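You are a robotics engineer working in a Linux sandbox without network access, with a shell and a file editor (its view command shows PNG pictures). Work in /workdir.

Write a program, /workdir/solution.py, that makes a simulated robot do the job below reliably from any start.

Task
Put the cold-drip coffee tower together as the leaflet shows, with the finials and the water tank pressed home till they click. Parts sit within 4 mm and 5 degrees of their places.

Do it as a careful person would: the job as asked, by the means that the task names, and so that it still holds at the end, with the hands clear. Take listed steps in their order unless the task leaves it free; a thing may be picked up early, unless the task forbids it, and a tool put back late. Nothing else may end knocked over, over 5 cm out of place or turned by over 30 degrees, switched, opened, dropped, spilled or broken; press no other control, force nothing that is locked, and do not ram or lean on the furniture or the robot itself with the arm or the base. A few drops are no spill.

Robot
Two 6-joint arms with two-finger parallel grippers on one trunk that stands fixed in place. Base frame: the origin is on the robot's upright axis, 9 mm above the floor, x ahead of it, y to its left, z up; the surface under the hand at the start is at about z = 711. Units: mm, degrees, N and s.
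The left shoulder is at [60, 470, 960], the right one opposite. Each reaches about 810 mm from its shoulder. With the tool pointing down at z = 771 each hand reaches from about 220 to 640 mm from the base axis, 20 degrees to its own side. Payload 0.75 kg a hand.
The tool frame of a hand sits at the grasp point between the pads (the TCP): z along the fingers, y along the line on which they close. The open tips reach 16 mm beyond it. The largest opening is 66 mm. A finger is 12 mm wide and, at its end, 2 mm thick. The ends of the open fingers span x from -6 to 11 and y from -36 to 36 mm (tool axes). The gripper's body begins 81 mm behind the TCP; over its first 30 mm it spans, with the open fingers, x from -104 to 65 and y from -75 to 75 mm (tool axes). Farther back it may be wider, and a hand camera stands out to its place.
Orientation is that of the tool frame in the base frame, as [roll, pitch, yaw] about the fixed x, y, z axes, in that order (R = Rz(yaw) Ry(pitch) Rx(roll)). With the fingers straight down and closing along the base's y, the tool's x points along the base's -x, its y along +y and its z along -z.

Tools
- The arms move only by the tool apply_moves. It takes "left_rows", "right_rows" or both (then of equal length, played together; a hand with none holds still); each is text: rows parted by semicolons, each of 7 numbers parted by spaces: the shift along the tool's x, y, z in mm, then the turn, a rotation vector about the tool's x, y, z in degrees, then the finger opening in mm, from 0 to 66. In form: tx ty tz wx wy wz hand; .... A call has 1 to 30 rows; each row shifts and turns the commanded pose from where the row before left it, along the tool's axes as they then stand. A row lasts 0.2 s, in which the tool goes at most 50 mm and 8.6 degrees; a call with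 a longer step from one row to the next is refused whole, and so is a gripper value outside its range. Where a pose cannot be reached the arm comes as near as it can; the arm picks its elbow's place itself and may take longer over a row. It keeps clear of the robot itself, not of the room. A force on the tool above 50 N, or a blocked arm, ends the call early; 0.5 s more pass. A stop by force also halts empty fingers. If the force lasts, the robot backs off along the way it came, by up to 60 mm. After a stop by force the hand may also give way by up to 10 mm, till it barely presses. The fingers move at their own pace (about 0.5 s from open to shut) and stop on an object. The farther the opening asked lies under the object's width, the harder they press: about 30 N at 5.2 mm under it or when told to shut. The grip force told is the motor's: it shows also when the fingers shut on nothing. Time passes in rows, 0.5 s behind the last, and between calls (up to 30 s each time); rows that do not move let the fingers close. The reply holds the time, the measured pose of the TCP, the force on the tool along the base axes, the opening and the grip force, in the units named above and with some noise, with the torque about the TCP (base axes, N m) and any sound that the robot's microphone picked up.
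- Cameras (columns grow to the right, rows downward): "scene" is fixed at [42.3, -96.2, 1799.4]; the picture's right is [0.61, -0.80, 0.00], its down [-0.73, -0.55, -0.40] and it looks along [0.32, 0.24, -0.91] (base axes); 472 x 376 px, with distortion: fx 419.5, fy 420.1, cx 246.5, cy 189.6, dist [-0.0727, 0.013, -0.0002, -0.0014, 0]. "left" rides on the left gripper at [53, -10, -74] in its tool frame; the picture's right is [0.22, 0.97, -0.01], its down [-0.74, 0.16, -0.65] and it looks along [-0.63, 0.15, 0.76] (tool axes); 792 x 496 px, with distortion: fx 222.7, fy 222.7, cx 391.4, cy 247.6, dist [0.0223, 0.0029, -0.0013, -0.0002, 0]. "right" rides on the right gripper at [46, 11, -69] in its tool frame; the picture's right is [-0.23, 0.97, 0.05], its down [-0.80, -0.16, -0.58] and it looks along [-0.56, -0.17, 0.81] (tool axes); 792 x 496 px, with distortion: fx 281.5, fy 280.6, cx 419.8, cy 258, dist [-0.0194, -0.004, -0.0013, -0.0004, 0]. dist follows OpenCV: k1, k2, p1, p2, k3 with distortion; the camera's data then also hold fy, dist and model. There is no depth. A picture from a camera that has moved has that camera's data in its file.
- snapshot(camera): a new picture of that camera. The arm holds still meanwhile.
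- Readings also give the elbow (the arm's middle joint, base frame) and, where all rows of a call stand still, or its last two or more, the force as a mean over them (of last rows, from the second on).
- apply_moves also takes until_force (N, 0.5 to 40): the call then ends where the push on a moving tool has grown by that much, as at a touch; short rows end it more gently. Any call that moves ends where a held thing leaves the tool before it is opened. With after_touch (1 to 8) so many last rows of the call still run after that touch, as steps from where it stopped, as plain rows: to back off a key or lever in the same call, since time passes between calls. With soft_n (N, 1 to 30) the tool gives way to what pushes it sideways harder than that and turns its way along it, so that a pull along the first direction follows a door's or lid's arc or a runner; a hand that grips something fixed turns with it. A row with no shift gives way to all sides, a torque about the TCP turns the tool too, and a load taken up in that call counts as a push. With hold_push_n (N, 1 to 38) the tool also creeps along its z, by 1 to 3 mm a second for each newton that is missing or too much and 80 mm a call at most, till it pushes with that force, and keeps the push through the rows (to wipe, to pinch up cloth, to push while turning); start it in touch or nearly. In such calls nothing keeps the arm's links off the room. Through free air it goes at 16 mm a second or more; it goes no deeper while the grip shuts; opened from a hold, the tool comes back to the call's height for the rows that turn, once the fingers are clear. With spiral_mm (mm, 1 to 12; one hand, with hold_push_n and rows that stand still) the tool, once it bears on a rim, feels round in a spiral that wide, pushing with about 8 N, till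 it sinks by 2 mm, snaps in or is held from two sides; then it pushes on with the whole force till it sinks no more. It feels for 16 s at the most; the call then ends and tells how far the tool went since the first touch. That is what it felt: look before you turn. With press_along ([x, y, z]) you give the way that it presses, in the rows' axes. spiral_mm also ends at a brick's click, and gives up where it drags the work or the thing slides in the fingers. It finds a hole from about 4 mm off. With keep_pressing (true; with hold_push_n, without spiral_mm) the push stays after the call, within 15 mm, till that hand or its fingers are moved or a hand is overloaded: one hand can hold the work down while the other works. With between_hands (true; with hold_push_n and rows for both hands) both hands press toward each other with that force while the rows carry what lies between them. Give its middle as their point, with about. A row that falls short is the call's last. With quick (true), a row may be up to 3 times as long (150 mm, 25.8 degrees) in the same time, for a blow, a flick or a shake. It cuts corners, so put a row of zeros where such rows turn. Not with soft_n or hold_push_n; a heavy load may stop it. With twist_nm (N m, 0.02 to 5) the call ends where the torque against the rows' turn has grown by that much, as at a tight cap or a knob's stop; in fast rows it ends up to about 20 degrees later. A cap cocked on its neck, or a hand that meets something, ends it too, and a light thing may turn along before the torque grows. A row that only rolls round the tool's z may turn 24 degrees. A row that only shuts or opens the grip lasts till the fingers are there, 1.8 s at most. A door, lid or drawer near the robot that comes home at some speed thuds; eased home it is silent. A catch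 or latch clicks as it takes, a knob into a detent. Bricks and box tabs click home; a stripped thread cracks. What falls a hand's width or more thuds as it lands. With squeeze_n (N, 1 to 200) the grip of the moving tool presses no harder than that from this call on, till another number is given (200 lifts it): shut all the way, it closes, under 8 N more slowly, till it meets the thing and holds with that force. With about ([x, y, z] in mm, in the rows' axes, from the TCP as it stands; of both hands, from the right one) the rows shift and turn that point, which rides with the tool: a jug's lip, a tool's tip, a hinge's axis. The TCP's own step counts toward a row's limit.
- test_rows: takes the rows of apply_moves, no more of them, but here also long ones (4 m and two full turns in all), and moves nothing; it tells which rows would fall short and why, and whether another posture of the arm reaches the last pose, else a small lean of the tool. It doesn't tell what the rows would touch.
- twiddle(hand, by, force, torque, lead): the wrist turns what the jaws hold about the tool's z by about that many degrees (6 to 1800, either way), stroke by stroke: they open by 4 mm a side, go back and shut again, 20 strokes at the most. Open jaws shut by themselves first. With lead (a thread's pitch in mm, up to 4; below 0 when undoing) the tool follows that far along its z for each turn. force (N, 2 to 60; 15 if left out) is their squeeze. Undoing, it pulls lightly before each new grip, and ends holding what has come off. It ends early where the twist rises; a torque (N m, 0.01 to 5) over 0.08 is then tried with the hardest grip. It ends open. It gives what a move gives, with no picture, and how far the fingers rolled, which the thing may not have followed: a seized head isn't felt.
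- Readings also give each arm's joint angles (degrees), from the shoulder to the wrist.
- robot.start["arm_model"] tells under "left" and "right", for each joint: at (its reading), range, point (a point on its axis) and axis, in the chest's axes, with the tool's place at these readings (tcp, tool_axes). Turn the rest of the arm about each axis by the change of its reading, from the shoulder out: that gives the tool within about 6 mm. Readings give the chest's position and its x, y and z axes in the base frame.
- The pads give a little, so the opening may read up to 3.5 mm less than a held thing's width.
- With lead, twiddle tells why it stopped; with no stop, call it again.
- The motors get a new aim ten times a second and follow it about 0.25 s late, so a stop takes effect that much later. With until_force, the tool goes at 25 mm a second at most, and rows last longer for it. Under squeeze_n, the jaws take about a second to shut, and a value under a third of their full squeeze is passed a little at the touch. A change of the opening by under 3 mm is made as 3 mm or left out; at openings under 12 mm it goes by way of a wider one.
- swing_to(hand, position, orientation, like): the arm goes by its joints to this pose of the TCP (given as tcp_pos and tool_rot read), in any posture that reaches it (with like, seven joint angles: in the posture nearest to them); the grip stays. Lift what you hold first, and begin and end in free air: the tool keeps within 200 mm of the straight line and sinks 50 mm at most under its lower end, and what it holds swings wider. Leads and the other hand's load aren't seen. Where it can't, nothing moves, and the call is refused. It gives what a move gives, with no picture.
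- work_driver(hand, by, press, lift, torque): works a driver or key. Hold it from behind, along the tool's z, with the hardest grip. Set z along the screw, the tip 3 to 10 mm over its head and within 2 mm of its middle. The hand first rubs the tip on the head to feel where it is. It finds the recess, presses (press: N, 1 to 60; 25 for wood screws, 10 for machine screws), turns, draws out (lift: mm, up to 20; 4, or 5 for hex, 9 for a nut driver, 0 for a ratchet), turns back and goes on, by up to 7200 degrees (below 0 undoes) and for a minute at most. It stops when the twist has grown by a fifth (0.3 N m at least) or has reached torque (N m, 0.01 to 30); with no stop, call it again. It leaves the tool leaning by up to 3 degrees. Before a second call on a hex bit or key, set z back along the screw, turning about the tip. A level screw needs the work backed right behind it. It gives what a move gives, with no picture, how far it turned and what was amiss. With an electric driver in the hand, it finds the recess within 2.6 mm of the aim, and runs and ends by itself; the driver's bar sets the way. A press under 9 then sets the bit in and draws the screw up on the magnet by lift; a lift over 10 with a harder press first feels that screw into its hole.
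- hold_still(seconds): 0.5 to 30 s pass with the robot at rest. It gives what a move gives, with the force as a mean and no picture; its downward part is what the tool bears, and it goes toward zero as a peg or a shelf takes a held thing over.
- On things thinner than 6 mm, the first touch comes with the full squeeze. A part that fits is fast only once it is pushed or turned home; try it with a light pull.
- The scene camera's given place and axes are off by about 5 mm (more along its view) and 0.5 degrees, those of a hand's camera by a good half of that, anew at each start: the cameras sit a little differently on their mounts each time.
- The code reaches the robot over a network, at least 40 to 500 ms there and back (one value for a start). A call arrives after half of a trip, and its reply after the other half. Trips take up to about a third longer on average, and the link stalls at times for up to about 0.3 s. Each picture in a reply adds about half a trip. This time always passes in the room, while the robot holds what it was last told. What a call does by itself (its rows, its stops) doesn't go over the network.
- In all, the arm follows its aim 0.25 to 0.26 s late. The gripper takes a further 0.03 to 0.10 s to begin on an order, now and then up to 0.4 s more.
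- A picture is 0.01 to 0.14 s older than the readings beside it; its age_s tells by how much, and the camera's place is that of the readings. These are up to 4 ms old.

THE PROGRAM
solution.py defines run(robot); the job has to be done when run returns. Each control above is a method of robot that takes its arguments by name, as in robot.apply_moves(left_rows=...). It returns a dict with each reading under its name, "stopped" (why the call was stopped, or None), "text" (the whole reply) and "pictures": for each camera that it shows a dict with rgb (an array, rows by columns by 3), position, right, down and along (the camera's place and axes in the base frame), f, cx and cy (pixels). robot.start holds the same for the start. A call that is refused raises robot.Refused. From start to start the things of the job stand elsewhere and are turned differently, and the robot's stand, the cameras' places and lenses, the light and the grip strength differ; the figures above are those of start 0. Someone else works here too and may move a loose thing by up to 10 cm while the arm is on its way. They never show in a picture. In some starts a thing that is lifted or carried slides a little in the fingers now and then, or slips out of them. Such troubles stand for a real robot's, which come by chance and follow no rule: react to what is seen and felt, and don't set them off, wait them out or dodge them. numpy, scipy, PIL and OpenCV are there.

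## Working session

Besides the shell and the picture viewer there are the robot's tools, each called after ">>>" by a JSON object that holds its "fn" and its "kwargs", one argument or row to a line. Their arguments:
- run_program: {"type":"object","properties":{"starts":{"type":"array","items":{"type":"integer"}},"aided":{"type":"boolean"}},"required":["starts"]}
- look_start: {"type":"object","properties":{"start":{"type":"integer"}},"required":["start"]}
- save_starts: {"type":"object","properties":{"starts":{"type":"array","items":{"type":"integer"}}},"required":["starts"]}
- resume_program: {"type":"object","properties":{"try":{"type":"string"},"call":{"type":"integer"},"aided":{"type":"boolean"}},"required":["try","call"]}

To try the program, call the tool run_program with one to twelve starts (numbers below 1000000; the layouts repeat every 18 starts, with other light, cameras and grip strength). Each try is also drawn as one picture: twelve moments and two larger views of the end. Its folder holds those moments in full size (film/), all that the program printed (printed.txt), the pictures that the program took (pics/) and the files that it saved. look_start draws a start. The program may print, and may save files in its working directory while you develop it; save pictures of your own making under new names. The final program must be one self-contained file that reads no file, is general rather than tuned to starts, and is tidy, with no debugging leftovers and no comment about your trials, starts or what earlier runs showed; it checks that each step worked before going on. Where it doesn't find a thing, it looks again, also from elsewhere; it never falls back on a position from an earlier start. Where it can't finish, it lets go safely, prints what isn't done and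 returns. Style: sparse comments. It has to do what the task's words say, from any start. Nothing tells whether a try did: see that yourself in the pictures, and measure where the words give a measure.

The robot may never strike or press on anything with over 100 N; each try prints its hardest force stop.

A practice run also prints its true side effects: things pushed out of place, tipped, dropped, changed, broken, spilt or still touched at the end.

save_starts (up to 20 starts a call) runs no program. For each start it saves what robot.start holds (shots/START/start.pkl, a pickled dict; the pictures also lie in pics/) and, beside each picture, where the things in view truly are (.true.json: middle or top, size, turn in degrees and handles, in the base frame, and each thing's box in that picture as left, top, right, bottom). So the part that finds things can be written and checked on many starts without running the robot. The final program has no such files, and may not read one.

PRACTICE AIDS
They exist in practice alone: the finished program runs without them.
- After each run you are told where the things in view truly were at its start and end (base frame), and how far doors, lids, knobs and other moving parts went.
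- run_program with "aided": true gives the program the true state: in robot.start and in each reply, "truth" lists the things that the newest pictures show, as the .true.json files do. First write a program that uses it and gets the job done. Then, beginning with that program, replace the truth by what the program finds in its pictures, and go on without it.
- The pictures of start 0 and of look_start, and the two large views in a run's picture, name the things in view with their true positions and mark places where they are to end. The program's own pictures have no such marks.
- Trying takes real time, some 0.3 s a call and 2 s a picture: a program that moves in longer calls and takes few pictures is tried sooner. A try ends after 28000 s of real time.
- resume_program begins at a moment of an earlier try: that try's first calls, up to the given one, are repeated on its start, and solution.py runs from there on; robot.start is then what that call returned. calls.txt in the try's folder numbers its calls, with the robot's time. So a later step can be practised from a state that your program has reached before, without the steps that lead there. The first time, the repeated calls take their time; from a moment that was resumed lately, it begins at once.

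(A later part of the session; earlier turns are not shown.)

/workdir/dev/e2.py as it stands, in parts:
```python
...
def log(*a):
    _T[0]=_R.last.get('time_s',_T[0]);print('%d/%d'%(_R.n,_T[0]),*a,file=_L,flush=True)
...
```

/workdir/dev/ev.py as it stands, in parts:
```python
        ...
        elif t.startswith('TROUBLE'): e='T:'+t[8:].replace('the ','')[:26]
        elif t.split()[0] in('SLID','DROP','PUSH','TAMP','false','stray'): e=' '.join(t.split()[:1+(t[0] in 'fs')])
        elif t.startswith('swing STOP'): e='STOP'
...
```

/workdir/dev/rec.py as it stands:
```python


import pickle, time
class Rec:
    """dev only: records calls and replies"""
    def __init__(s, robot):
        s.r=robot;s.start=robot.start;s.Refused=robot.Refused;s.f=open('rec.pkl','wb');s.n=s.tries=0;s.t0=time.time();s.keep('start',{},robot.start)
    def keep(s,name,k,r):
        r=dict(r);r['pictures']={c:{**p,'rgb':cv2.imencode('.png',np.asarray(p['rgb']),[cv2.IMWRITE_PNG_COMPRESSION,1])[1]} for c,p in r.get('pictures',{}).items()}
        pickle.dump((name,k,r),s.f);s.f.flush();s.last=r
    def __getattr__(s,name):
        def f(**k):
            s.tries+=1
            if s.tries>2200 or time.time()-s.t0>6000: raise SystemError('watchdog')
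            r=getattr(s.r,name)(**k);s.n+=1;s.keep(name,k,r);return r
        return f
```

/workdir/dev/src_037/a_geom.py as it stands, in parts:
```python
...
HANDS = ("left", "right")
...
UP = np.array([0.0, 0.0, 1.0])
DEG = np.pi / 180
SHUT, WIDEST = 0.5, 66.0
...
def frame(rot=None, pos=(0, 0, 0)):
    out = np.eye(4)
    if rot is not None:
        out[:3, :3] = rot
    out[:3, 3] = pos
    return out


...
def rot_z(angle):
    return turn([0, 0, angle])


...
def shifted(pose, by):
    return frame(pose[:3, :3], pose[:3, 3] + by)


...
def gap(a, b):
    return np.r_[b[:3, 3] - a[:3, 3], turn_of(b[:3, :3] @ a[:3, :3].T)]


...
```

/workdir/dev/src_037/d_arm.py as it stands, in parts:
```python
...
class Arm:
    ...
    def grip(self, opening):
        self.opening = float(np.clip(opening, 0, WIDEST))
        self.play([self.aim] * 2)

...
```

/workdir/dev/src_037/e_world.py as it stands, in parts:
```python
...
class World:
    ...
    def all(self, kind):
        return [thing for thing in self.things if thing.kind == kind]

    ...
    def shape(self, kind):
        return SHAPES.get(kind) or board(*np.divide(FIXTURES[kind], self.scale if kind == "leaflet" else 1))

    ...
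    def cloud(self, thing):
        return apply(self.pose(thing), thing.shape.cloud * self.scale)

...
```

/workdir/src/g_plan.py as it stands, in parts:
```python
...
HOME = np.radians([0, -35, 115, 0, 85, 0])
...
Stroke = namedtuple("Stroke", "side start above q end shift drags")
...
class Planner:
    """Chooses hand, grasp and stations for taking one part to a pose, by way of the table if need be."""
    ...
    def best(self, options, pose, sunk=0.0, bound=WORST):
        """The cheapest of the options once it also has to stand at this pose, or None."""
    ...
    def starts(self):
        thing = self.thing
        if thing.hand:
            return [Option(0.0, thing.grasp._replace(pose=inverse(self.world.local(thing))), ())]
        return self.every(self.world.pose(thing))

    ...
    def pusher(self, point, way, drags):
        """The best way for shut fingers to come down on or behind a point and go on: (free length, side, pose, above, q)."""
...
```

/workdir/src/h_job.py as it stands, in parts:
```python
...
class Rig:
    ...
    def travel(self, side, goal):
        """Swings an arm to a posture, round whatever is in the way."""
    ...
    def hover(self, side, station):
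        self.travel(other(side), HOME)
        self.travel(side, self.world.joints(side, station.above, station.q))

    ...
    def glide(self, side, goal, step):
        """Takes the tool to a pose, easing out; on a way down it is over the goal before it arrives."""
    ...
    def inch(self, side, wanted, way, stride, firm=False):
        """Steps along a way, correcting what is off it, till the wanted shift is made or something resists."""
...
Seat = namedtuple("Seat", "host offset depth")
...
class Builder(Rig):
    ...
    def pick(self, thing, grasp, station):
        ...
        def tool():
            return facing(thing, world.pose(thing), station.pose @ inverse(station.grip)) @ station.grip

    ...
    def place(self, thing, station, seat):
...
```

```bash
cd /workdir; head -70 runs/038_start126/log.txt | cut -c1-170; python3 dev/ev.py 038
```

```text
0/865 saved 12
0/865 VALVE SHELF left lean 20 up cost 6.1 skew 0
5/865     searched 0.06 0.11
5/865   obs valve shelf 0.06 tower 1.00 BAD
5/865   LOST valve shelf [233.5  -8.4 717. ] None
13/865    near
26/865   examined valve shelf 0:387/1.28 0:387/1.28 0:387/1.27 4:6/0.35 0:-23/0.27 0:-24/0.28 0:-34/0.26 0:-36/0.26
26/865   found valve shelf [194.5 -97.    5.4] [-0. -0.  1.]
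26/865   TROUBLE no hand can bring the valve shelf to its place
26/865   PUSH right [60.  -1.8  0. ] 1
32/939     glide [ 1.9  1.   0.9  0.2 -0.5 -0.2] [-0.4 -1.9  1.3] 
33/940       inch [  1.8   0.9 -18.1] step 6.0 owed -1.8 [ 0.6 -0.6  0.5] 
34/941       inch [ -0.1  -1.1 -13.2] step 6.0 owed 1.1 [-3.4 -2.5  1.9] 
35/942       inch [-0.9 -0.8 -7. ] step 6.0 owed 0.5 [-2.4 -2.2  2.7] 
36/943       inch [ 0.3  1.5 -3.4] step 3.5 owed 0.3 [1.5 0.3 0.9] 
37/944       inch [-0.1  0.7 -0.9] step 2.2 owed -0.1 [-2.5 -3.4  2.7] 
38/945       inch [ 0.2  0.  -0.2] step 1.2 owed 0.5 [-1.6 -3.2  2.6] 
40/947       inch [56.7 -1.   0. ] step 5.0 owed 1.3 [-3.1 -1.3  4.4] 
41/948       inch [51.  -0.5 -0.1] step 5.0 owed 0.2 [-3.6 -3.7  4.9] 
42/949       inch [47.1 -0.2 -0.3] step 5.0 owed 1.2 [-3.2 -2.3  5.2] 
43/950       inch [42.4 -1.2 -0.3] step 5.0 owed 1.3 [-4.2 -5.1  5.5] 
44/951       inch [37.1 -1.2 -0.4] step 5.0 owed 0.6 [-3.2 -3.   3.8] 
45/952       inch [32.6 -1.2 -0.5] step 5.0 owed 0.9 [-4.2 -1.8  5.6] 
46/953       inch [27.  -1.2 -0.6] step 5.0 owed 0.0 [-3.  -3.7  6. ] 
47/954       inch [22.8 -1.9 -0.7] step 5.0 owed 0.8 [-4.1 -3.9  8.1] 
48/955       inch [17.5 -1.3 -0.8] step 5.0 owed 0.2 [-4.2 -4.5  7.6] 
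49/957       inch [12.9 -1.6 -0.9] step 5.0 owed 0.6 [-4.7 -3.4  7.8] 
50/958       inch [ 7.9 -0.9 -0.7] step 5.0 owed 0.4 [-4.9 -3.2  7.2] 
51/959       inch [ 5.7 -0.9 -1. ] step 3.9 owed 2.0 [-5.3 -1.7 10.2] 
52/960       inch [ 2.6 -0.3 -0.7] step 2.8 owed 1.1 [-6.1 -3.5 10.1] 
53/961       inch [ 0.5 -0.3 -0.9] step 2.2 owed 1.0 [-6.  -2.9  9.4] 
55/964     glide [ 1.4  0.7  0.4  0.2 -0.2  0. ] [ 3.8  3.5 -2.9] 
55/964   LOST valve shelf [253.9 -98.5 717.2] None
66/964    near
79/964   examined valve shelf 0:468/1.33 0:467/1.33 0:466/1.33 0:-17/0.30 0:-24/0.28 0:-34/0.26 0:-36/0.26 1:-36/0.24
79/964   found valve shelf [252.5 -99.1   5.3] [-0.  0.  1.]
79/964 VALVE SHELF right lean 10 up cost 4.8 skew 0
84/964   obs valve shelf 1.48 tower 1.00 
84/964    near
85/1020     glide [-1.2  0.7  0.6 -0.2 -0.2 -0.1] [-1.3 -3.4  2.2] 
86/1020   obs valve shelf 1.29 tower 1.00 
86/1020    near
87/1022       inch [-0.9  0.8 -9.2] step 6.0 owed 0.2 [-1.6 -3.9  0. ] 
88/1023       inch [-0.9 -0.2 -4.4] step 4.6 owed -0.0 [-0.4 -2.   1.9] 
89/1024       inch [ 0.9 -0.4 -1.3] step 2.2 owed -0.9 [0.6 0.1 2. ] 
90/1025       inch [ 0.1 -0.4  0.8] step 1.6 owed -0.5 [-2.  -2.   2.3] 
91/1027   grip 36.7 of 35.9 [ 0.1 -0.3 -0.9 -0.2 -0.   0.2]
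92/1030     glide [ 0.1 -0.  -0.6  0.   0.   0. ] [ 0.   0.3 -4. ] 
93/1030     searched 0.13 1.03
93/1030   obs valve shelf 1.03 tower 1.00 
93/1030   in hand [ 3.4  0.2 -0.3  0.6  0.4 -3. ]
93/1030   to ('RELAY', array([320. ,  -5. , 711.9]), np.float64(1.0))
96/1030   obs valve shelf 1.08 tower 1.00 
96/1030   in hand [ 3.3  0.2 -0.2  0.5  0.4 -3. ]
97/1036     glide [ 0.2  0.7  1.1  0.1 -0.3 -0.3] [-1.3 -2.6  1.4] 
98/1036   obs valve shelf 1.18 tower 1.00 
98/1036   in hand [ 3.3  0.1 -0.3  0.5  0.4 -3. ]
99/1037       inch [ 1.3  1.6 -6.5] step 2.5 owed -0.3 [1.  1.2 1. ] 
100/1038       inch [-0.1 -1.5 -3.8] step 2.5 owed -0.2 [-3.  -3.8  0.8] 
101/1039       inch [ 0.3 -0.2 -0.3] step 2.2 owed -1.3 [ 0.1 -0.5  1.8] 
101/1039   at 0 [-0.3  0.2  0.3  0.   0.1 -0.2]
103/1042     glide [-0.   0.1  0.8 -0.  -0.   0.3] [ 2.8  3.9 -2.8] 
104/1044 VALVE SHELF left lean 0  cost 3.0 skew 0
110/1044   obs valve shelf 1.40 tower 1.00 
110/1044    near
111/1059     glide [-0.3 -0.5  0.4  0.1  0.  -0.1] [-2.4  4.   0.5] 
112/1059   obs valve shelf 1.36 tower 1.00 
112/1059    near
113/1060       inch [ 0.   0.6 -9.4] step 6.0 owed 1.0 [-2.   4.5  1.1] 
114/1061       inch [-0.7  0.8 -4.8] step 4.7 owed 0.8 [ 0.9 -1.1  1.1] 
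038_126 5 LOST valve shelf | 26 T:no hand can bring valve sh | 26 PUSH | 55 LOST valve shelf 
```

```bash
cd /workdir; echo /workdir/runs/037_start112/s5.pkl > dev/resume.txt; grep -A8 "saved [56]" runs/037_start112/log.txt | cut -c1-150; ls runs/037_start112/s*.pkl; cat dev/drop.py; grep -n "class Rec" solution.py
```

```text
329/454 saved 5
329/454 FILTER SHELF left lean 0  cost 6.0 skew 0
334/454   obs filter shelf 0.96 tower 1.00 
334/454    near
335/476     glide [-1.2  0.6 -1.7  0.4 -0.1 -0.2] [0.2 0.9 1.2] 
336/476   obs filter shelf 0.90 tower 1.00 
336/476    near
337/478       inch [ 0.7  0.8 -7.2] step 6.0 owed 1.2 [-2.9  5.9  1.2] 
338/479       inch [-0.2 -0.2 -2.9] step 3.6 owed 0.2 [ 1.4 -2.2  1.6] 
runs/037_start112/s0.pkl
runs/037_start112/s1.pkl
runs/037_start112/s2.pkl
runs/037_start112/s3.pkl
runs/037_start112/s4.pkl
runs/037_start112/s5.pkl

import os
_J=int(os.getcwd().split('start')[-1]);_RG=np.random.default_rng(_J)
_D={'todo':{i for i in range(19) if (i+_J)%4==0},'armed':None}
def _let_go(arm):
    log('DROP');arm.opening=min(66,arm.width+10);arm.play([arm.aim]*3);arm.grip(0)
_pick=Builder.pick
def _pk(self,thing,grasp,station):
    _pick(self,thing,grasp,station)
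    if thing.hand and _S['i'] in _D['todo']:
        _D['todo'].remove(_S['i'])
        if _RG.random()<.35 or thing.kind=='beaker': _let_go(self.arms[grasp.side]);self.feel(thing)
        else: _D['armed']=grasp.side
Builder.pick=_pk
_swing=Arm.swing
def _sw(self,q):
    if _D['armed']==self.side:
        _D['armed']=None;_swing(self,self.q+(q-self.q)*_RG.uniform(.15,.65));_let_go(self)
    _swing(self,q)
Arm.swing=_sw
2427:class Rec:
```

```bash
cd /workdir; grep -v "inch\|near" runs/037_start112/log.txt | sed -n '/saved 5/,$p' | head -40 | cut -c1-170
```

```text
329/454 saved 5
329/454 FILTER SHELF left lean 0  cost 6.0 skew 0
334/454   obs filter shelf 0.96 tower 1.00 
335/476     glide [-1.2  0.6 -1.7  0.4 -0.1 -0.2] [0.2 0.9 1.2] 
336/476   obs filter shelf 0.90 tower 1.00 
341/483   grip 25.3 of 24.8 [-0.5  0.3  0.5  0.   0.  -0. ]
342/485     glide [-0.   1.2 -2.6  0.4  0.1 -0. ] [-0.2  2.3 -0.3] stopped in row 6 (left hand): the held thing left the tool; the commanded pose is now the measured one
343/487     glide [ 1.3  2.7 -7.7  0.6  0.2  0. ] [ 3.8 -8.2 -2.3] 
343/487   WIDTH 0.0
343/487   LOST filter shelf [277.1 -65.3 760.6] left
345/490     glide [-0.4  0.8 -4.6  0.3  0.1 -0. ] [ 0.4  0.1 -2.4] 
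367/490   examined filter shelf 0:380/1.14 0:380/1.14 0:-12/0.31 0:-13/0.31 0:-13/0.31 0:-24/0.28 15:-77/0.13 2:-84/0.14
367/490   found filter shelf [249.  -64.9   5.1] [0. 0. 1.]
374/490     searched 0.66 0.60
374/490   obs beaker 0.66 tower 0.90 
374/490   inspected [-0.4  2.3 -0.4]
374/490 FILTER SHELF left lean 0  cost 5.9 skew 0
379/490     searched 0.07 0.05
379/490   obs filter shelf 0.07 tower 1.00 BAD
379/490   LOST filter shelf [249.1 -64.9 733.2] None
400/490   examined filter shelf 0:359/1.12 0:358/1.12 0:353/1.11 0:-21/0.29 3:-23/0.28 0:-27/0.28 0:-28/0.27 3:-56/0.21
400/490   found filter shelf [195.1 -95.5   5.1] [0. 0. 1.]
407/490     searched 0.68 0.67
407/490   obs beaker 0.68 tower 0.91 
407/490   inspected [-0.4  2.  -0.2]
407/490   TROUBLE no hand can bring the filter shelf to its place
407/490   LOST filter shelf [195.3 -95.6 733.2] None
428/490   examined filter shelf 0:301/1.12 0:299/1.11 0:299/1.11 0:7/0.35 0:-6/0.32 0:-11/0.31 0:-18/0.29 2:-18/0.28
428/490   found filter shelf [194.9 -95.7   3.9] [0. 0. 1.]
438/490     searched 0.64 0.64
438/490   obs beaker 0.64 tower 0.90 
438/490   inspected [-0.5  2.  -0. ]
438/490   TROUBLE no hand can bring the filter shelf to its place
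438/490   LOST filter shelf [195.  -95.3 732.1] None
458/490   examined filter shelf 0:367/1.15 0:366/1.15 1:312/1.15 0:-15/0.30 0:-34/0.26 2:-47/0.18 5:-50/0.17 8:-50/0.21
458/490   found filter shelf [195.2 -95.4   5. ] [ 0. -0.  1.]
467/490     searched 0.67 0.61
467/490   obs beaker 0.67 tower 0.90 
467/490   inspected [-0.3  2.1  0.1]
467/490   TROUBLE no hand can bring the filter shelf to its place
```

```bash
cd /workdir; cat > dev/shove.py <<'E'

import os
_J=int(os.getcwd().split('start')[-1]);_RG=np.random.default_rng(_J)
_TODO={'coaster':(160,190),'filter shelf':(185,205),'sieve':(168,188),'spreader':(165,180),'lid':(160,188),'valve shelf':(185,205)}
_adv2=Builder.advance
def _shove(self,kind):
    w=self.world
    if kind in _TODO and not any(map(self.held,HANDS)) and not all(t.built for t in w.all(kind)):
        th=[t for t in w.all(kind) if not t.built][0];x=_RG.uniform(*_TODO.pop(kind));P=Planner(w,th,self.mat);st=P.starts()
        taken=cKDTree(np.vstack([w.cloud(t) for t in w.things if t is not th])[:,:2]);x0=265 if 'shelf' in kind else 230;opts=[]
        for y in _RG.permutation(np.arange(-500,500,40)):
            if taken.query([[x0,y],[x0-50,y],[x0+40,y]])[0].min()>th.shape.radius+20 and self.region[1][0]+100<y<self.region[1][1]-100:
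                for a in ((0,40,80) if 'shelf' in kind else (0,)):
                    spot=frame(rot_z(a*DEG),[x0,y,w.table]);o=P.best(st,spot)
                    if o: opts.append((o.cost,len(opts),o,spot))
            if len(opts)>2: break
        if opts:
            _,_,o,spot=min(opts);th.grasp=o.grasp;log('SHOVE',kind,x,spot[:3,3]);self.pick(th,o.grasp,o.stations[0])
            if th.hand:
                P=Planner(w,th,self.mat);o=P.best(P.starts(),spot)
                if o:
                    self.place(th,o.stations[-1],Seat(None,spot,0))
                    way=np.array([-1.,0,0]);r={'sieve':3,'filter shelf':-17,'valve shelf':-8}.get(kind,th.shape.radius)*w.scale
                    point=np.array([x0+r+5,spot[1,3],w.table+7.5]);P=Planner(w,th,self.mat)
                    reach,*pu=P.pusher(point+(x0-x)*way,-way,True)
                    if reach>=x0-x:
                        side,end,above,q=pu;arm=self.arms[side];start=shifted(end,-(x0-x+6)*way);above=shifted(above,-(x0-x+6)*way)
                        self.travel(side,HOME);arm.grip(0);self.hover(side,Stroke(side,start,above,q,0,0,0));self.glide(side,shifted(start,25*UP),9)
                        self.inch(side,lambda:gap(w.tool(side),start)[:3],-UP,6)
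                        for _ in range(2): self.inch(side,lambda:gap(w.tool(side),end)[:3],way,6,firm=True)
                        self.glide(side,shifted(end,[6,0,2]),4);self.glide(side,shifted(end,[8,0,14]),4);self.glide(side,shifted(start,25*UP),6);self.glide(side,above,9);arm.grip(WIDEST);log('SHOVED');self.travel(side,HOME)
    _adv2(self,kind)
Builder.advance=_shove
E
sed -i "s/in('SLID','DROP'/in('SHOVED','SLID','DROP'/" dev/ev.py; sed -i 's/s.tries>2200/s.tries>2600/' dev/rec.py; python3 dev/build.py dev/rec.py dev/e2.py dev/shove.py
```

```text
(no output)
```

>>> {"fn": "run_program", "kwargs": {
  "starts": [112,118,123,124]
}}

```text
start 112: the program ran to its end; ended at 1877 s after 1092 calls; force stops 0; side effects: none; picture: runs/039_start112/film.png
truly, at the start (base frame, mm): tower base middle [401.0, 112.0, 741.0], turned 79.0 degrees; cork coaster middle [210.0, -237.0, 734.0], turned -117.0 degrees; coffee beaker middle [229.0, 483.0, 765.0], turned -19.0 degrees; long tower post middle [505.0, 374.0, 814.0], turned -95.0 degrees; short tower post middle [406.0, 277.0, 794.0], turned -95.0 degrees; long tower post middle [500.0, 321.0, 814.0], turned -95.0 degrees; short tower post middle [411.0, 345.0, 794.0], turned -112.0 degrees; long tower post middle [495.0, 268.0, 814.0], turned -95.0 degrees; short tower post middle [419.0, 395.0, 794.0], turned -101.0 degrees; filter shelf middle [257.0, -53.0, 733.0], turned -18.0 degrees; valve shelf middle [399.0, -98.0, 733.0], turned 37.0 degrees; grounds cup middle [331.0, 364.0, 762.0], turned 139.0 degrees; steel sieve middle [261.0, 175.0, 750.0], turned -15.0 degrees; drip spreader middle [381.0, -267.0, 737.0], turned -115.0 degrees; drip valve middle [456.0, 588.0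, 753.0], turned 56.0 degrees; tank lid middle [638.0, -222.0, 742.0], turned -147.0 degrees
truly, at the end (base frame, mm): tower base middle [401.0, 111.0, 741.0], turned 80.0 degrees; cork coaster middle [401.0, 112.0, 757.0], turned 142.0 degrees; coffee beaker middle [400.0, 111.0, 799.0], turned -168.0 degrees; long tower post middle [339.0, 122.0, 812.0], turned -136.0 degrees; short tower post middle [406.0, 277.0, 794.0], turned -95.0 degrees; long tower post middle [442.0, 159.0, 812.0], turned 164.0 degrees; short tower post middle [411.0, 345.0, 794.0], turned -112.0 degrees; long tower post middle [422.0, 52.0, 812.0], turned 180.0 degrees; short tower post middle [419.0, 395.0, 794.0], turned -101.0 degrees; filter shelf middle [386.0, 113.0, 862.0], turned 80.0 degrees; valve shelf middle [399.0, -98.0, 733.0], turned 37.0 degrees; grounds cup middle [402.0, 110.0, 883.0], turned 69.0 degrees; steel sieve middle [402.0, 110.0, 893.0], turned -176.0 degrees; drip spreader middle [173.0, -375.0, 737.0], turned -65.0 degrees; drip valve middle [456.0, 588.0, 753.0], turned 56.0 degrees; tank lid middle [638.0, -222.0, 742.0], turned -147.0 degrees
8 the spreader is nowhere in sight
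['a spreader is not in place', 'a short post is not in place'] cpu 365 mem 395

start 118: the program ran to its end; ended at 2118 s after 1124 calls; force stops 0; side effects: none; picture: runs/039_start118/film.png
truly, at the start (base frame, mm): tower base middle [322.0, 42.0, 737.0], turned -108.0 degrees; cork coaster middle [214.0, -389.0, 731.0], turned -49.0 degrees; coffee beaker middle [300.0, 367.0, 760.0], turned 161.0 degrees; long tower post middle [482.0, 275.0, 807.0], turned -92.0 degrees; short tower post middle [396.0, 192.0, 788.0], turned -88.0 degrees; long tower post middle [481.0, 225.0, 807.0], turned -92.0 degrees; short tower post middle [399.0, 243.0, 788.0], turned -96.0 degrees; long tower post middle [479.0, 174.0, 807.0], turned -92.0 degrees; short tower post middle [392.0, 277.0, 788.0], turned -92.0 degrees; filter shelf middle [403.0, -155.0, 730.0], turned -104.0 degrees; valve shelf middle [242.0, -152.0, 730.0], turned -64.0 degrees; grounds cup middle [626.0, 268.0, 757.0], turned 106.0 degrees; steel sieve middle [537.0, -58.0, 746.0], turned 126.0 degrees; drip spreader middle [476.0, -420.0, 733.0], turned 19.0 degrees; drip valve middle [294.0, 237.0, 748.0], turned 131.0 degrees; tank lid middle [362.0, -438.0, 738.0], turned 124.0 degrees
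truly, at the end (base frame, mm): tower base middle [326.0, 43.0, 737.0], turned -109.0 degrees; cork coaster middle [325.0, 42.0, 752.0], turned -131.0 degrees; coffee beaker middle [324.0, 42.0, 793.0], turned -142.0 degrees; long tower post middle [315.0, 102.0, 805.0], turned -125.0 degrees; short tower post middle [396.0, 192.0, 788.0], turned -88.0 degrees; long tower post middle [280.0, 4.0, 805.0], turned 145.0 degrees; short tower post middle [399.0, 243.0, 788.0], turned -96.0 degrees; long tower post middle [383.0, 23.0, 805.0], turned -155.0 degrees; short tower post middle [392.0, 277.0, 788.0], turned -92.0 degrees; filter shelf middle [314.0, 33.0, 853.0], turned 131.0 degrees; valve shelf middle [242.0, -152.0, 730.0], turned -64.0 degrees; grounds cup middle [326.0, 42.0, 872.0], turned 72.0 degrees; steel sieve middle [326.0, 43.0, 881.0], turned -180.0 degrees; drip spreader middle [172.0, -338.0, 733.0], turned 90.0 degrees; drip valve middle [294.0, 237.0, 748.0], turned 131.0 degrees; tank lid middle [362.0, -438.0, 738.0], turned 124.0 degrees
8 the spreader is nowhere in sight
['a spreader is not in place', 'a short post is not in place'] cpu 406 mem 430

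start 123: the program ran to its end; ended at 2859 s after 1949 calls; force stops 1, the hardest at 50 N; side effects: none; picture: runs/039_start123/film.png
truly, at the start (base frame, mm): tower base middle [378.0, -124.0, 723.0], turned -162.0 degrees; cork coaster middle [240.0, -401.0, 717.0], turned 40.0 degrees; coffee beaker middle [281.0, 287.0, 746.0], turned -21.0 degrees; long tower post middle [519.0, 160.0, 793.0], turned -95.0 degrees; short tower post middle [427.0, 55.0, 774.0], turned -93.0 degrees; long tower post middle [515.0, 110.0, 793.0], turned -95.0 degrees; short tower post middle [428.0, 103.0, 774.0], turned -92.0 degrees; long tower post middle [510.0, 60.0, 793.0], turned -95.0 degrees; short tower post middle [429.0, 168.0, 774.0], turned -95.0 degrees; filter shelf middle [387.0, -319.0, 716.0], turned -106.0 degrees; valve shelf middle [263.0, -264.0, 716.0], turned -90.0 degrees; grounds cup middle [377.0, 212.0, 743.0], turned 68.0 degrees; steel sieve middle [640.0, 164.0, 732.0], turned -132.0 degrees; drip spreader middle [483.0, -520.0, 719.0], turned -48.0 degrees; drip valve middle [284.0, 81.0, 734.0], turned 41.0 degrees; tank lid middle [609.0, -454.0, 725.0], turned -176.0 degrees
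truly, at the end (base frame, mm): tower base middle [377.0, -123.0, 723.0], turned -161.0 degrees; cork coaster middle [378.0, -123.0, 738.0], turned 1.0 degrees; coffee beaker middle [379.0, -123.0, 779.0], turned 62.0 degrees; long tower post middle [318.0, -112.0, 791.0], turned -91.0 degrees; short tower post middle [397.0, -180.0, 896.0], turned -45.0 degrees; long tower post middle [397.0, -180.0, 791.0], turned -31.0 degrees; short tower post middle [318.0, -112.0, 896.0], turned 166.0 degrees; filter shelf middle [382.0, -138.0, 838.0], turned -161.0 degrees; valve shelf middle [382.0, -138.0, 932.0], turned -161.0 degrees; grounds cup middle [378.0, -123.0, 857.0], turned 117.0 degrees; drip spreader middle [378.0, -124.0, 892.0], turned 0.0 degrees; drip valve middle [377.0, -124.0, 935.0], turned -168.0 degrees; tank lid middle [377.0, -124.0, 1035.0], turned -146.0 degrees; brass finial middle [416.0, -78.0, 946.0], turned 95.0 degrees; brass finial middle [397.0, -180.0, 946.0], turned 3.0 degrees; brass finial middle [318.0, -112.0, 946.0], turned 111.0 degrees
[] cpu 667 mem 279

start 124: the program ran to its end; ended at 1453 s after 949 calls; force stops 0; side effects: cd sieve on the floor; picture: runs/039_start124/film.png
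truly, at the start (base frame, mm): tower base middle [362.0, 40.0, 731.0], turned 124.0 degrees; cork coaster middle [265.0, -298.0, 724.0], turned -158.0 degrees; coffee beaker middle [288.0, 322.0, 757.0], turned 25.0 degrees; long tower post middle [561.0, 288.0, 809.0], turned -98.0 degrees; short tower post middle [462.0, 205.0, 788.0], turned -113.0 degrees; long tower post middle [553.0, 232.0, 809.0], turned -98.0 degrees; short tower post middle [464.0, 245.0, 788.0], turned -98.0 degrees; long tower post middle [545.0, 176.0, 809.0], turned -98.0 degrees; short tower post middle [461.0, 291.0, 788.0], turned -109.0 degrees; filter shelf middle [415.0, -178.0, 723.0], turned -92.0 degrees; valve shelf middle [268.0, -146.0, 723.0], turned -98.0 degrees; grounds cup middle [403.0, 429.0, 753.0], turned 44.0 degrees; steel sieve middle [365.0, 218.0, 741.0], turned -62.0 degrees; drip spreader middle [594.0, -233.0, 727.0], turned 52.0 degrees; drip valve middle [537.0, 341.0, 744.0], turned 74.0 degrees; tank lid middle [422.0, -283.0, 733.0], turned -35.0 degrees
truly, at the end (base frame, mm): tower base middle [362.0, 40.0, 731.0], turned 124.0 degrees; long tower post middle [357.0, 107.0, 807.0], turned -125.0 degrees; short tower post middle [462.0, 205.0, 788.0], turned -113.0 degrees; long tower post middle [306.0, 3.0, 807.0], turned -170.0 degrees; short tower post middle [464.0, 245.0, 788.0], turned -98.0 degrees; long tower post middle [422.0, 11.0, 807.0], turned -140.0 degrees; short tower post middle [461.0, 291.0, 788.0], turned -109.0 degrees; filter shelf middle [348.0, 31.0, 860.0], turned 125.0 degrees; valve shelf middle [268.0, -146.0, 723.0], turned -98.0 degrees; grounds cup middle [362.0, 40.0, 882.0], turned -86.0 degrees; drip spreader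 middle [594.0, -233.0, 727.0], turned 52.0 degrees; drip valve middle [537.0, 341.0, 744.0], turned 74.0 degrees; tank lid middle [422.0, -283.0, 733.0], turned -35.0 degrees; brass finial middle [507.0, -145.0, 727.0], turned 94.0 degrees; brass finial middle [523.0, 22.0, 727.0], turned -132.0 degrees; brass finial middle [489.0, -428.0, 727.0], turned 49.0 degrees
7 the sieve is nowhere in sight
['a sieve is not in place', 'a spreader is not in place'] cpu 299 mem 414
```

```bash
cd /workdir; python3 dev/ev.py 039; for s in 112 118 123 124; do echo == $s; grep "SHOVE\|PUSH\|found\|LOST\|false\|TROUBLE" runs/039_start$s/log.txt | cut -c1-120 | head -42; done
```

```text
039_112 81 LOST coaster | 160 LOST beaker* | 325 peck long | 558 SHOVED | 562 LOST spreader | 716 T:no hand can bring spreader | 716 LOST spreader | 875 T:no hand can bring spreader | 875 LOST spreader | 1033 T:no hand can bring spreader | 1033 LOST spreader | 1087 T:spreader is nowhere in sig 
039_118 128 SHOVED | 132 LOST coaster | 560 SHOVED | 564 LOST spreader | 592 false spreader | 592 stray valve | 732 false spreader | 739 T:no hand can bring spreader | 739 LOST spreader | 893 false spreader | 900 T:no hand can bring spreader | 900 LOST spreader | 1053 T:no hand can bring spreader | 1053 LOST spreader | 1081 false spreader | 1120 T:spreader is nowhere in sig 
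039_123 129 SHOVED | 133 LOST coaster | 145 T:no hand can bring coaster  | 145 PUSH | 170 LOST coaster | 250 peck beakerx3 | 613 SHOVED | 617 LOST spreader | 626 T:no hand can bring spreader | 626 PUSH | 655 LOST spreader | 884 FORCE | 889 SHOVED | 893 LOST valve shelf | 902 T:no hand can bring valve sh | 902 PUSH | 933 LOST valve shelf | 948 T:no hand can bring valve sh | 948 PUSH | 975 LOST valve shelf | 1173 LOST valve* | 1314 peck tank | 1385 SHOVED | 1390 LOST lid ...
039_124 134 SHOVED | 138 LOST coaster | 148 T:no hand can bring coaster  | 148 PUSH | 174 LOST coaster | 449 SHOVED | 453 LOST filter shelf | 608 SHOVED | 612 LOST sieve | 769 false sievex3 | 946 T:sieve is nowhere in sight 
== 112
78/100 SHOVE coaster 163.49377039022966 [ 230.  -180.   728.6]
81/100   LOST coaster [ 207.2 -236.1  734.4] None
100/136   found coaster [ 233.7 -284.9    6. ] [-0.  0.  1.]
160/263   LOST beaker [229.2 482.2 802.1] left
173/266   found beaker [240.  479.1  37.4] [-0. -0.  1.]
425/652 SHOVE sieve 168.42766954433012 [230.  460.  728.3]
496/749 SHOVE spreader 170.61446657215296 [ 230.  -380.   728.4]
558/860 SHOVED
562/862   LOST spreader [ 230.  -380.   736.9] None
716/869   found spreader [ 170.2 -376.4    8.5] [0. 0. 1.]
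716/869   TROUBLE no hand can bring the spreader to its place
716/869   LOST spreader [ 170.2 -376.4  736.8] None
875/869   found spreader [ 170.1 -376.2    8.5] [0. 0. 1.]
875/869   TROUBLE no hand can bring the spreader to its place
875/869   LOST spreader [ 170.1 -376.2  736.8] None
1033/869   found spreader [ 170.3 -375.7    8.5] [0. 0. 1.]
1033/869   TROUBLE no hand can bring the spreader to its place
1033/869   LOST spreader [ 170.3 -375.7  736.8] None
1087/869 TROUBLE the spreader is nowhere in sight
== 118
78/108 SHOVE coaster 187.92068933875507 [ 230.  -340.   724.2]
128/212 SHOVED
132/214   LOST coaster [ 230. -340.  730.] None
142/214   found coaster [ 186.3 -340.2    5.8] [ 0. -0.  1.]
432/684 SHOVE sieve 177.52891442763143 [ 230. -380.  724.]
503/800 SHOVE spreader 166.16540427672197 [ 230. -340.  724.]
560/902 SHOVED
564/904   LOST spreader [ 230.  -340.   732.1] None
592/904   false spreader [ 185.2 -181.3   16.8] [-0.5 -0.   0.9]
732/904   false spreader [633.8 207.2  28.9] [-0.  1.  0.]
739/904   found spreader [ 174.5 -338.4    8.1] [-0.  0.  1.]
739/904   TROUBLE no hand can bring the spreader to its place
739/904   LOST spreader [ 174.5 -338.4  732.1] None
893/904   false spreader [625.4 206.6  28.9] [ 0.1 -1.   0. ]
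900/904   found spreader [ 174.1 -338.     8.1] [-0.  0.  1.]
900/904   TROUBLE no hand can bring the spreader to its place
900/904   LOST spreader [ 174.1 -338.   732.1] None
1053/904   found spreader [ 174.2 -338.     8.1] [0. 0. 1.]
1053/904   TROUBLE no hand can bring the spreader to its place
1053/904   LOST spreader [ 174.2 -338.   732.1] None
1081/904   false spreader [ 200.9 -181.2   16.1] [ 0.4 -0.  -0.9]
1120/904 TROUBLE the spreader is nowhere in sight
== 123
78/83 SHOVE coaster 180.4705558974443 [ 230.  -460.   710.6]
129/172 SHOVED
133/174   LOST coaster [ 230.  -460.   716.3] None
145/174   found coaster [ 181.8 -459.2    5.7] [-0.  0.  1.]
145/174   TROUBLE no hand can bring the coaster to its place
145/174   PUSH right [44.4 -7.4  0. ] 1
170/254   LOST coaster [ 226.3 -466.2  716.2] None
182/254   found coaster [ 226.3 -466.1    5.8] [-0.  0.  1.]
487/644 SHOVE sieve 169.42973613246795 [230.  260.  710.4]
558/735 SHOVE spreader 174.24736877115285 [ 230.  -460.   710.5]
613/819 SHOVED
617/821   LOST spreader [ 230.  -460.   718.5] None
626/821   found spreader [ 174.  -470.9    9.3] [ 0. -0.  1.]
626/821   TROUBLE no hand can bring the spreader to its place
626/821   PUSH right [ 73.4 -15.5   0. ] 1
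655/889   LOST spreader [ 247.  -485.2  719.7] None
666/889   found spreader [ 245.2 -484.1    8.1] [ 0. -0.  1.]
829/1106 SHOVE valve shelf 194.76767662406448 [ 265.  -380.   710.3]
889/1190 SHOVED
893/1192   LOST valve shelf [ 265.  -380.   715.1] None
902/1192   found valve shelf [ 202.5 -380.2    4.8] [0. 0. 1.]
902/1192   TROUBLE no hand can bring the valve shelf to its place
902/1192   PUSH right [24.9 70.8  0. ] 0
933/1259   LOST valve shelf [ 229.6 -303.3  715.2] None
948/1259   found valve shelf [ 201.2 -330.5    4.8] [0. 0. 1.]
948/1259   TROUBLE no hand can bring the valve shelf to its place
948/1259   PUSH right [45.   0.2  0. ] 1
975/1332   LOST valve shelf [ 246.9 -330.7  715.1] None
987/1332   found valve shelf [ 239.7 -331.     4.8] [0. 0. 1.]
1173/1561   LOST valve [278.6  81.9 769.7] right
1223/1564   found valve [262.4 110.4  16.4] [-0.4  0.9  0. ]
1326/1787 SHOVE lid 178.3479849563102 [ 230.  -220.   710.3]
1385/1878 SHOVED
1390/1881   LOST lid [ 230.  -220.   723.8] None
1411/1892   found lid [ 179.9 -217.2   13.4] [0. 0. 1.]
1411/1892   TROUBLE no hand can bring the lid to its place
1411/1892   PUSH right [ 72.4 -19.5   0. ] 1
1442/1990   LOST lid [ 252.9 -237.1  723.7] None
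1492/1993   found lid [ 183.1 -219.1   13.4] [-0.  0.  1.]
1492/1993   TROUBLE no hand can bring the lid to its place
1492/1993   PUSH right [ 52.6 -28.8   0. ] 1
1520/2126   LOST lid [ 235.7 -248.4  723.8] None
== 124
78/86 SHOVE coaster 183.55759342116752 [ 230.  -380.   717.9]
134/183 SHOVED
138/185   LOST coaster [ 230.  -380.   724.4] None
148/185   found coaster [ 178.8 -378.9    6.1] [0. 0. 1.]
148/185   TROUBLE no hand can bring the coaster to its place
148/185   PUSH right [58.1 15.1  0. ] 1
174/260   LOST coaster [ 236.7 -363.7  723.9] None
186/260   found coaster [ 238.4 -364.8    6.5] [ 0. -0.  1.]
397/531 SHOVE filter shelf 198.28222647681366 [ 265.  -420.   717.8]
449/609 SHOVED
453/611   LOST filter shelf [ 265.  -420.   723.2] None
462/611   found filter shelf [ 211.1 -419.1    5.1] [ 0. -0.  1.]
553/739 SHOVE sieve 185.00890100633018 [230.  260.  717.9]
608/821 SHOVED
612/823   LOST sieve [230.  260.  741.3] None
769/830   false sieve [ 154.8 -578.4   14.4] [-0.9 -0.3 -0.4]
818/830   false sieve [ 565.4 -105.8   14.4] [-0.9  0.1 -0.4]
946/830   false sieve [ 234.9 -543.9   13.8] [-0.6 -0.7 -0.4]
946/830 TROUBLE the sieve is nowhere in sight
```

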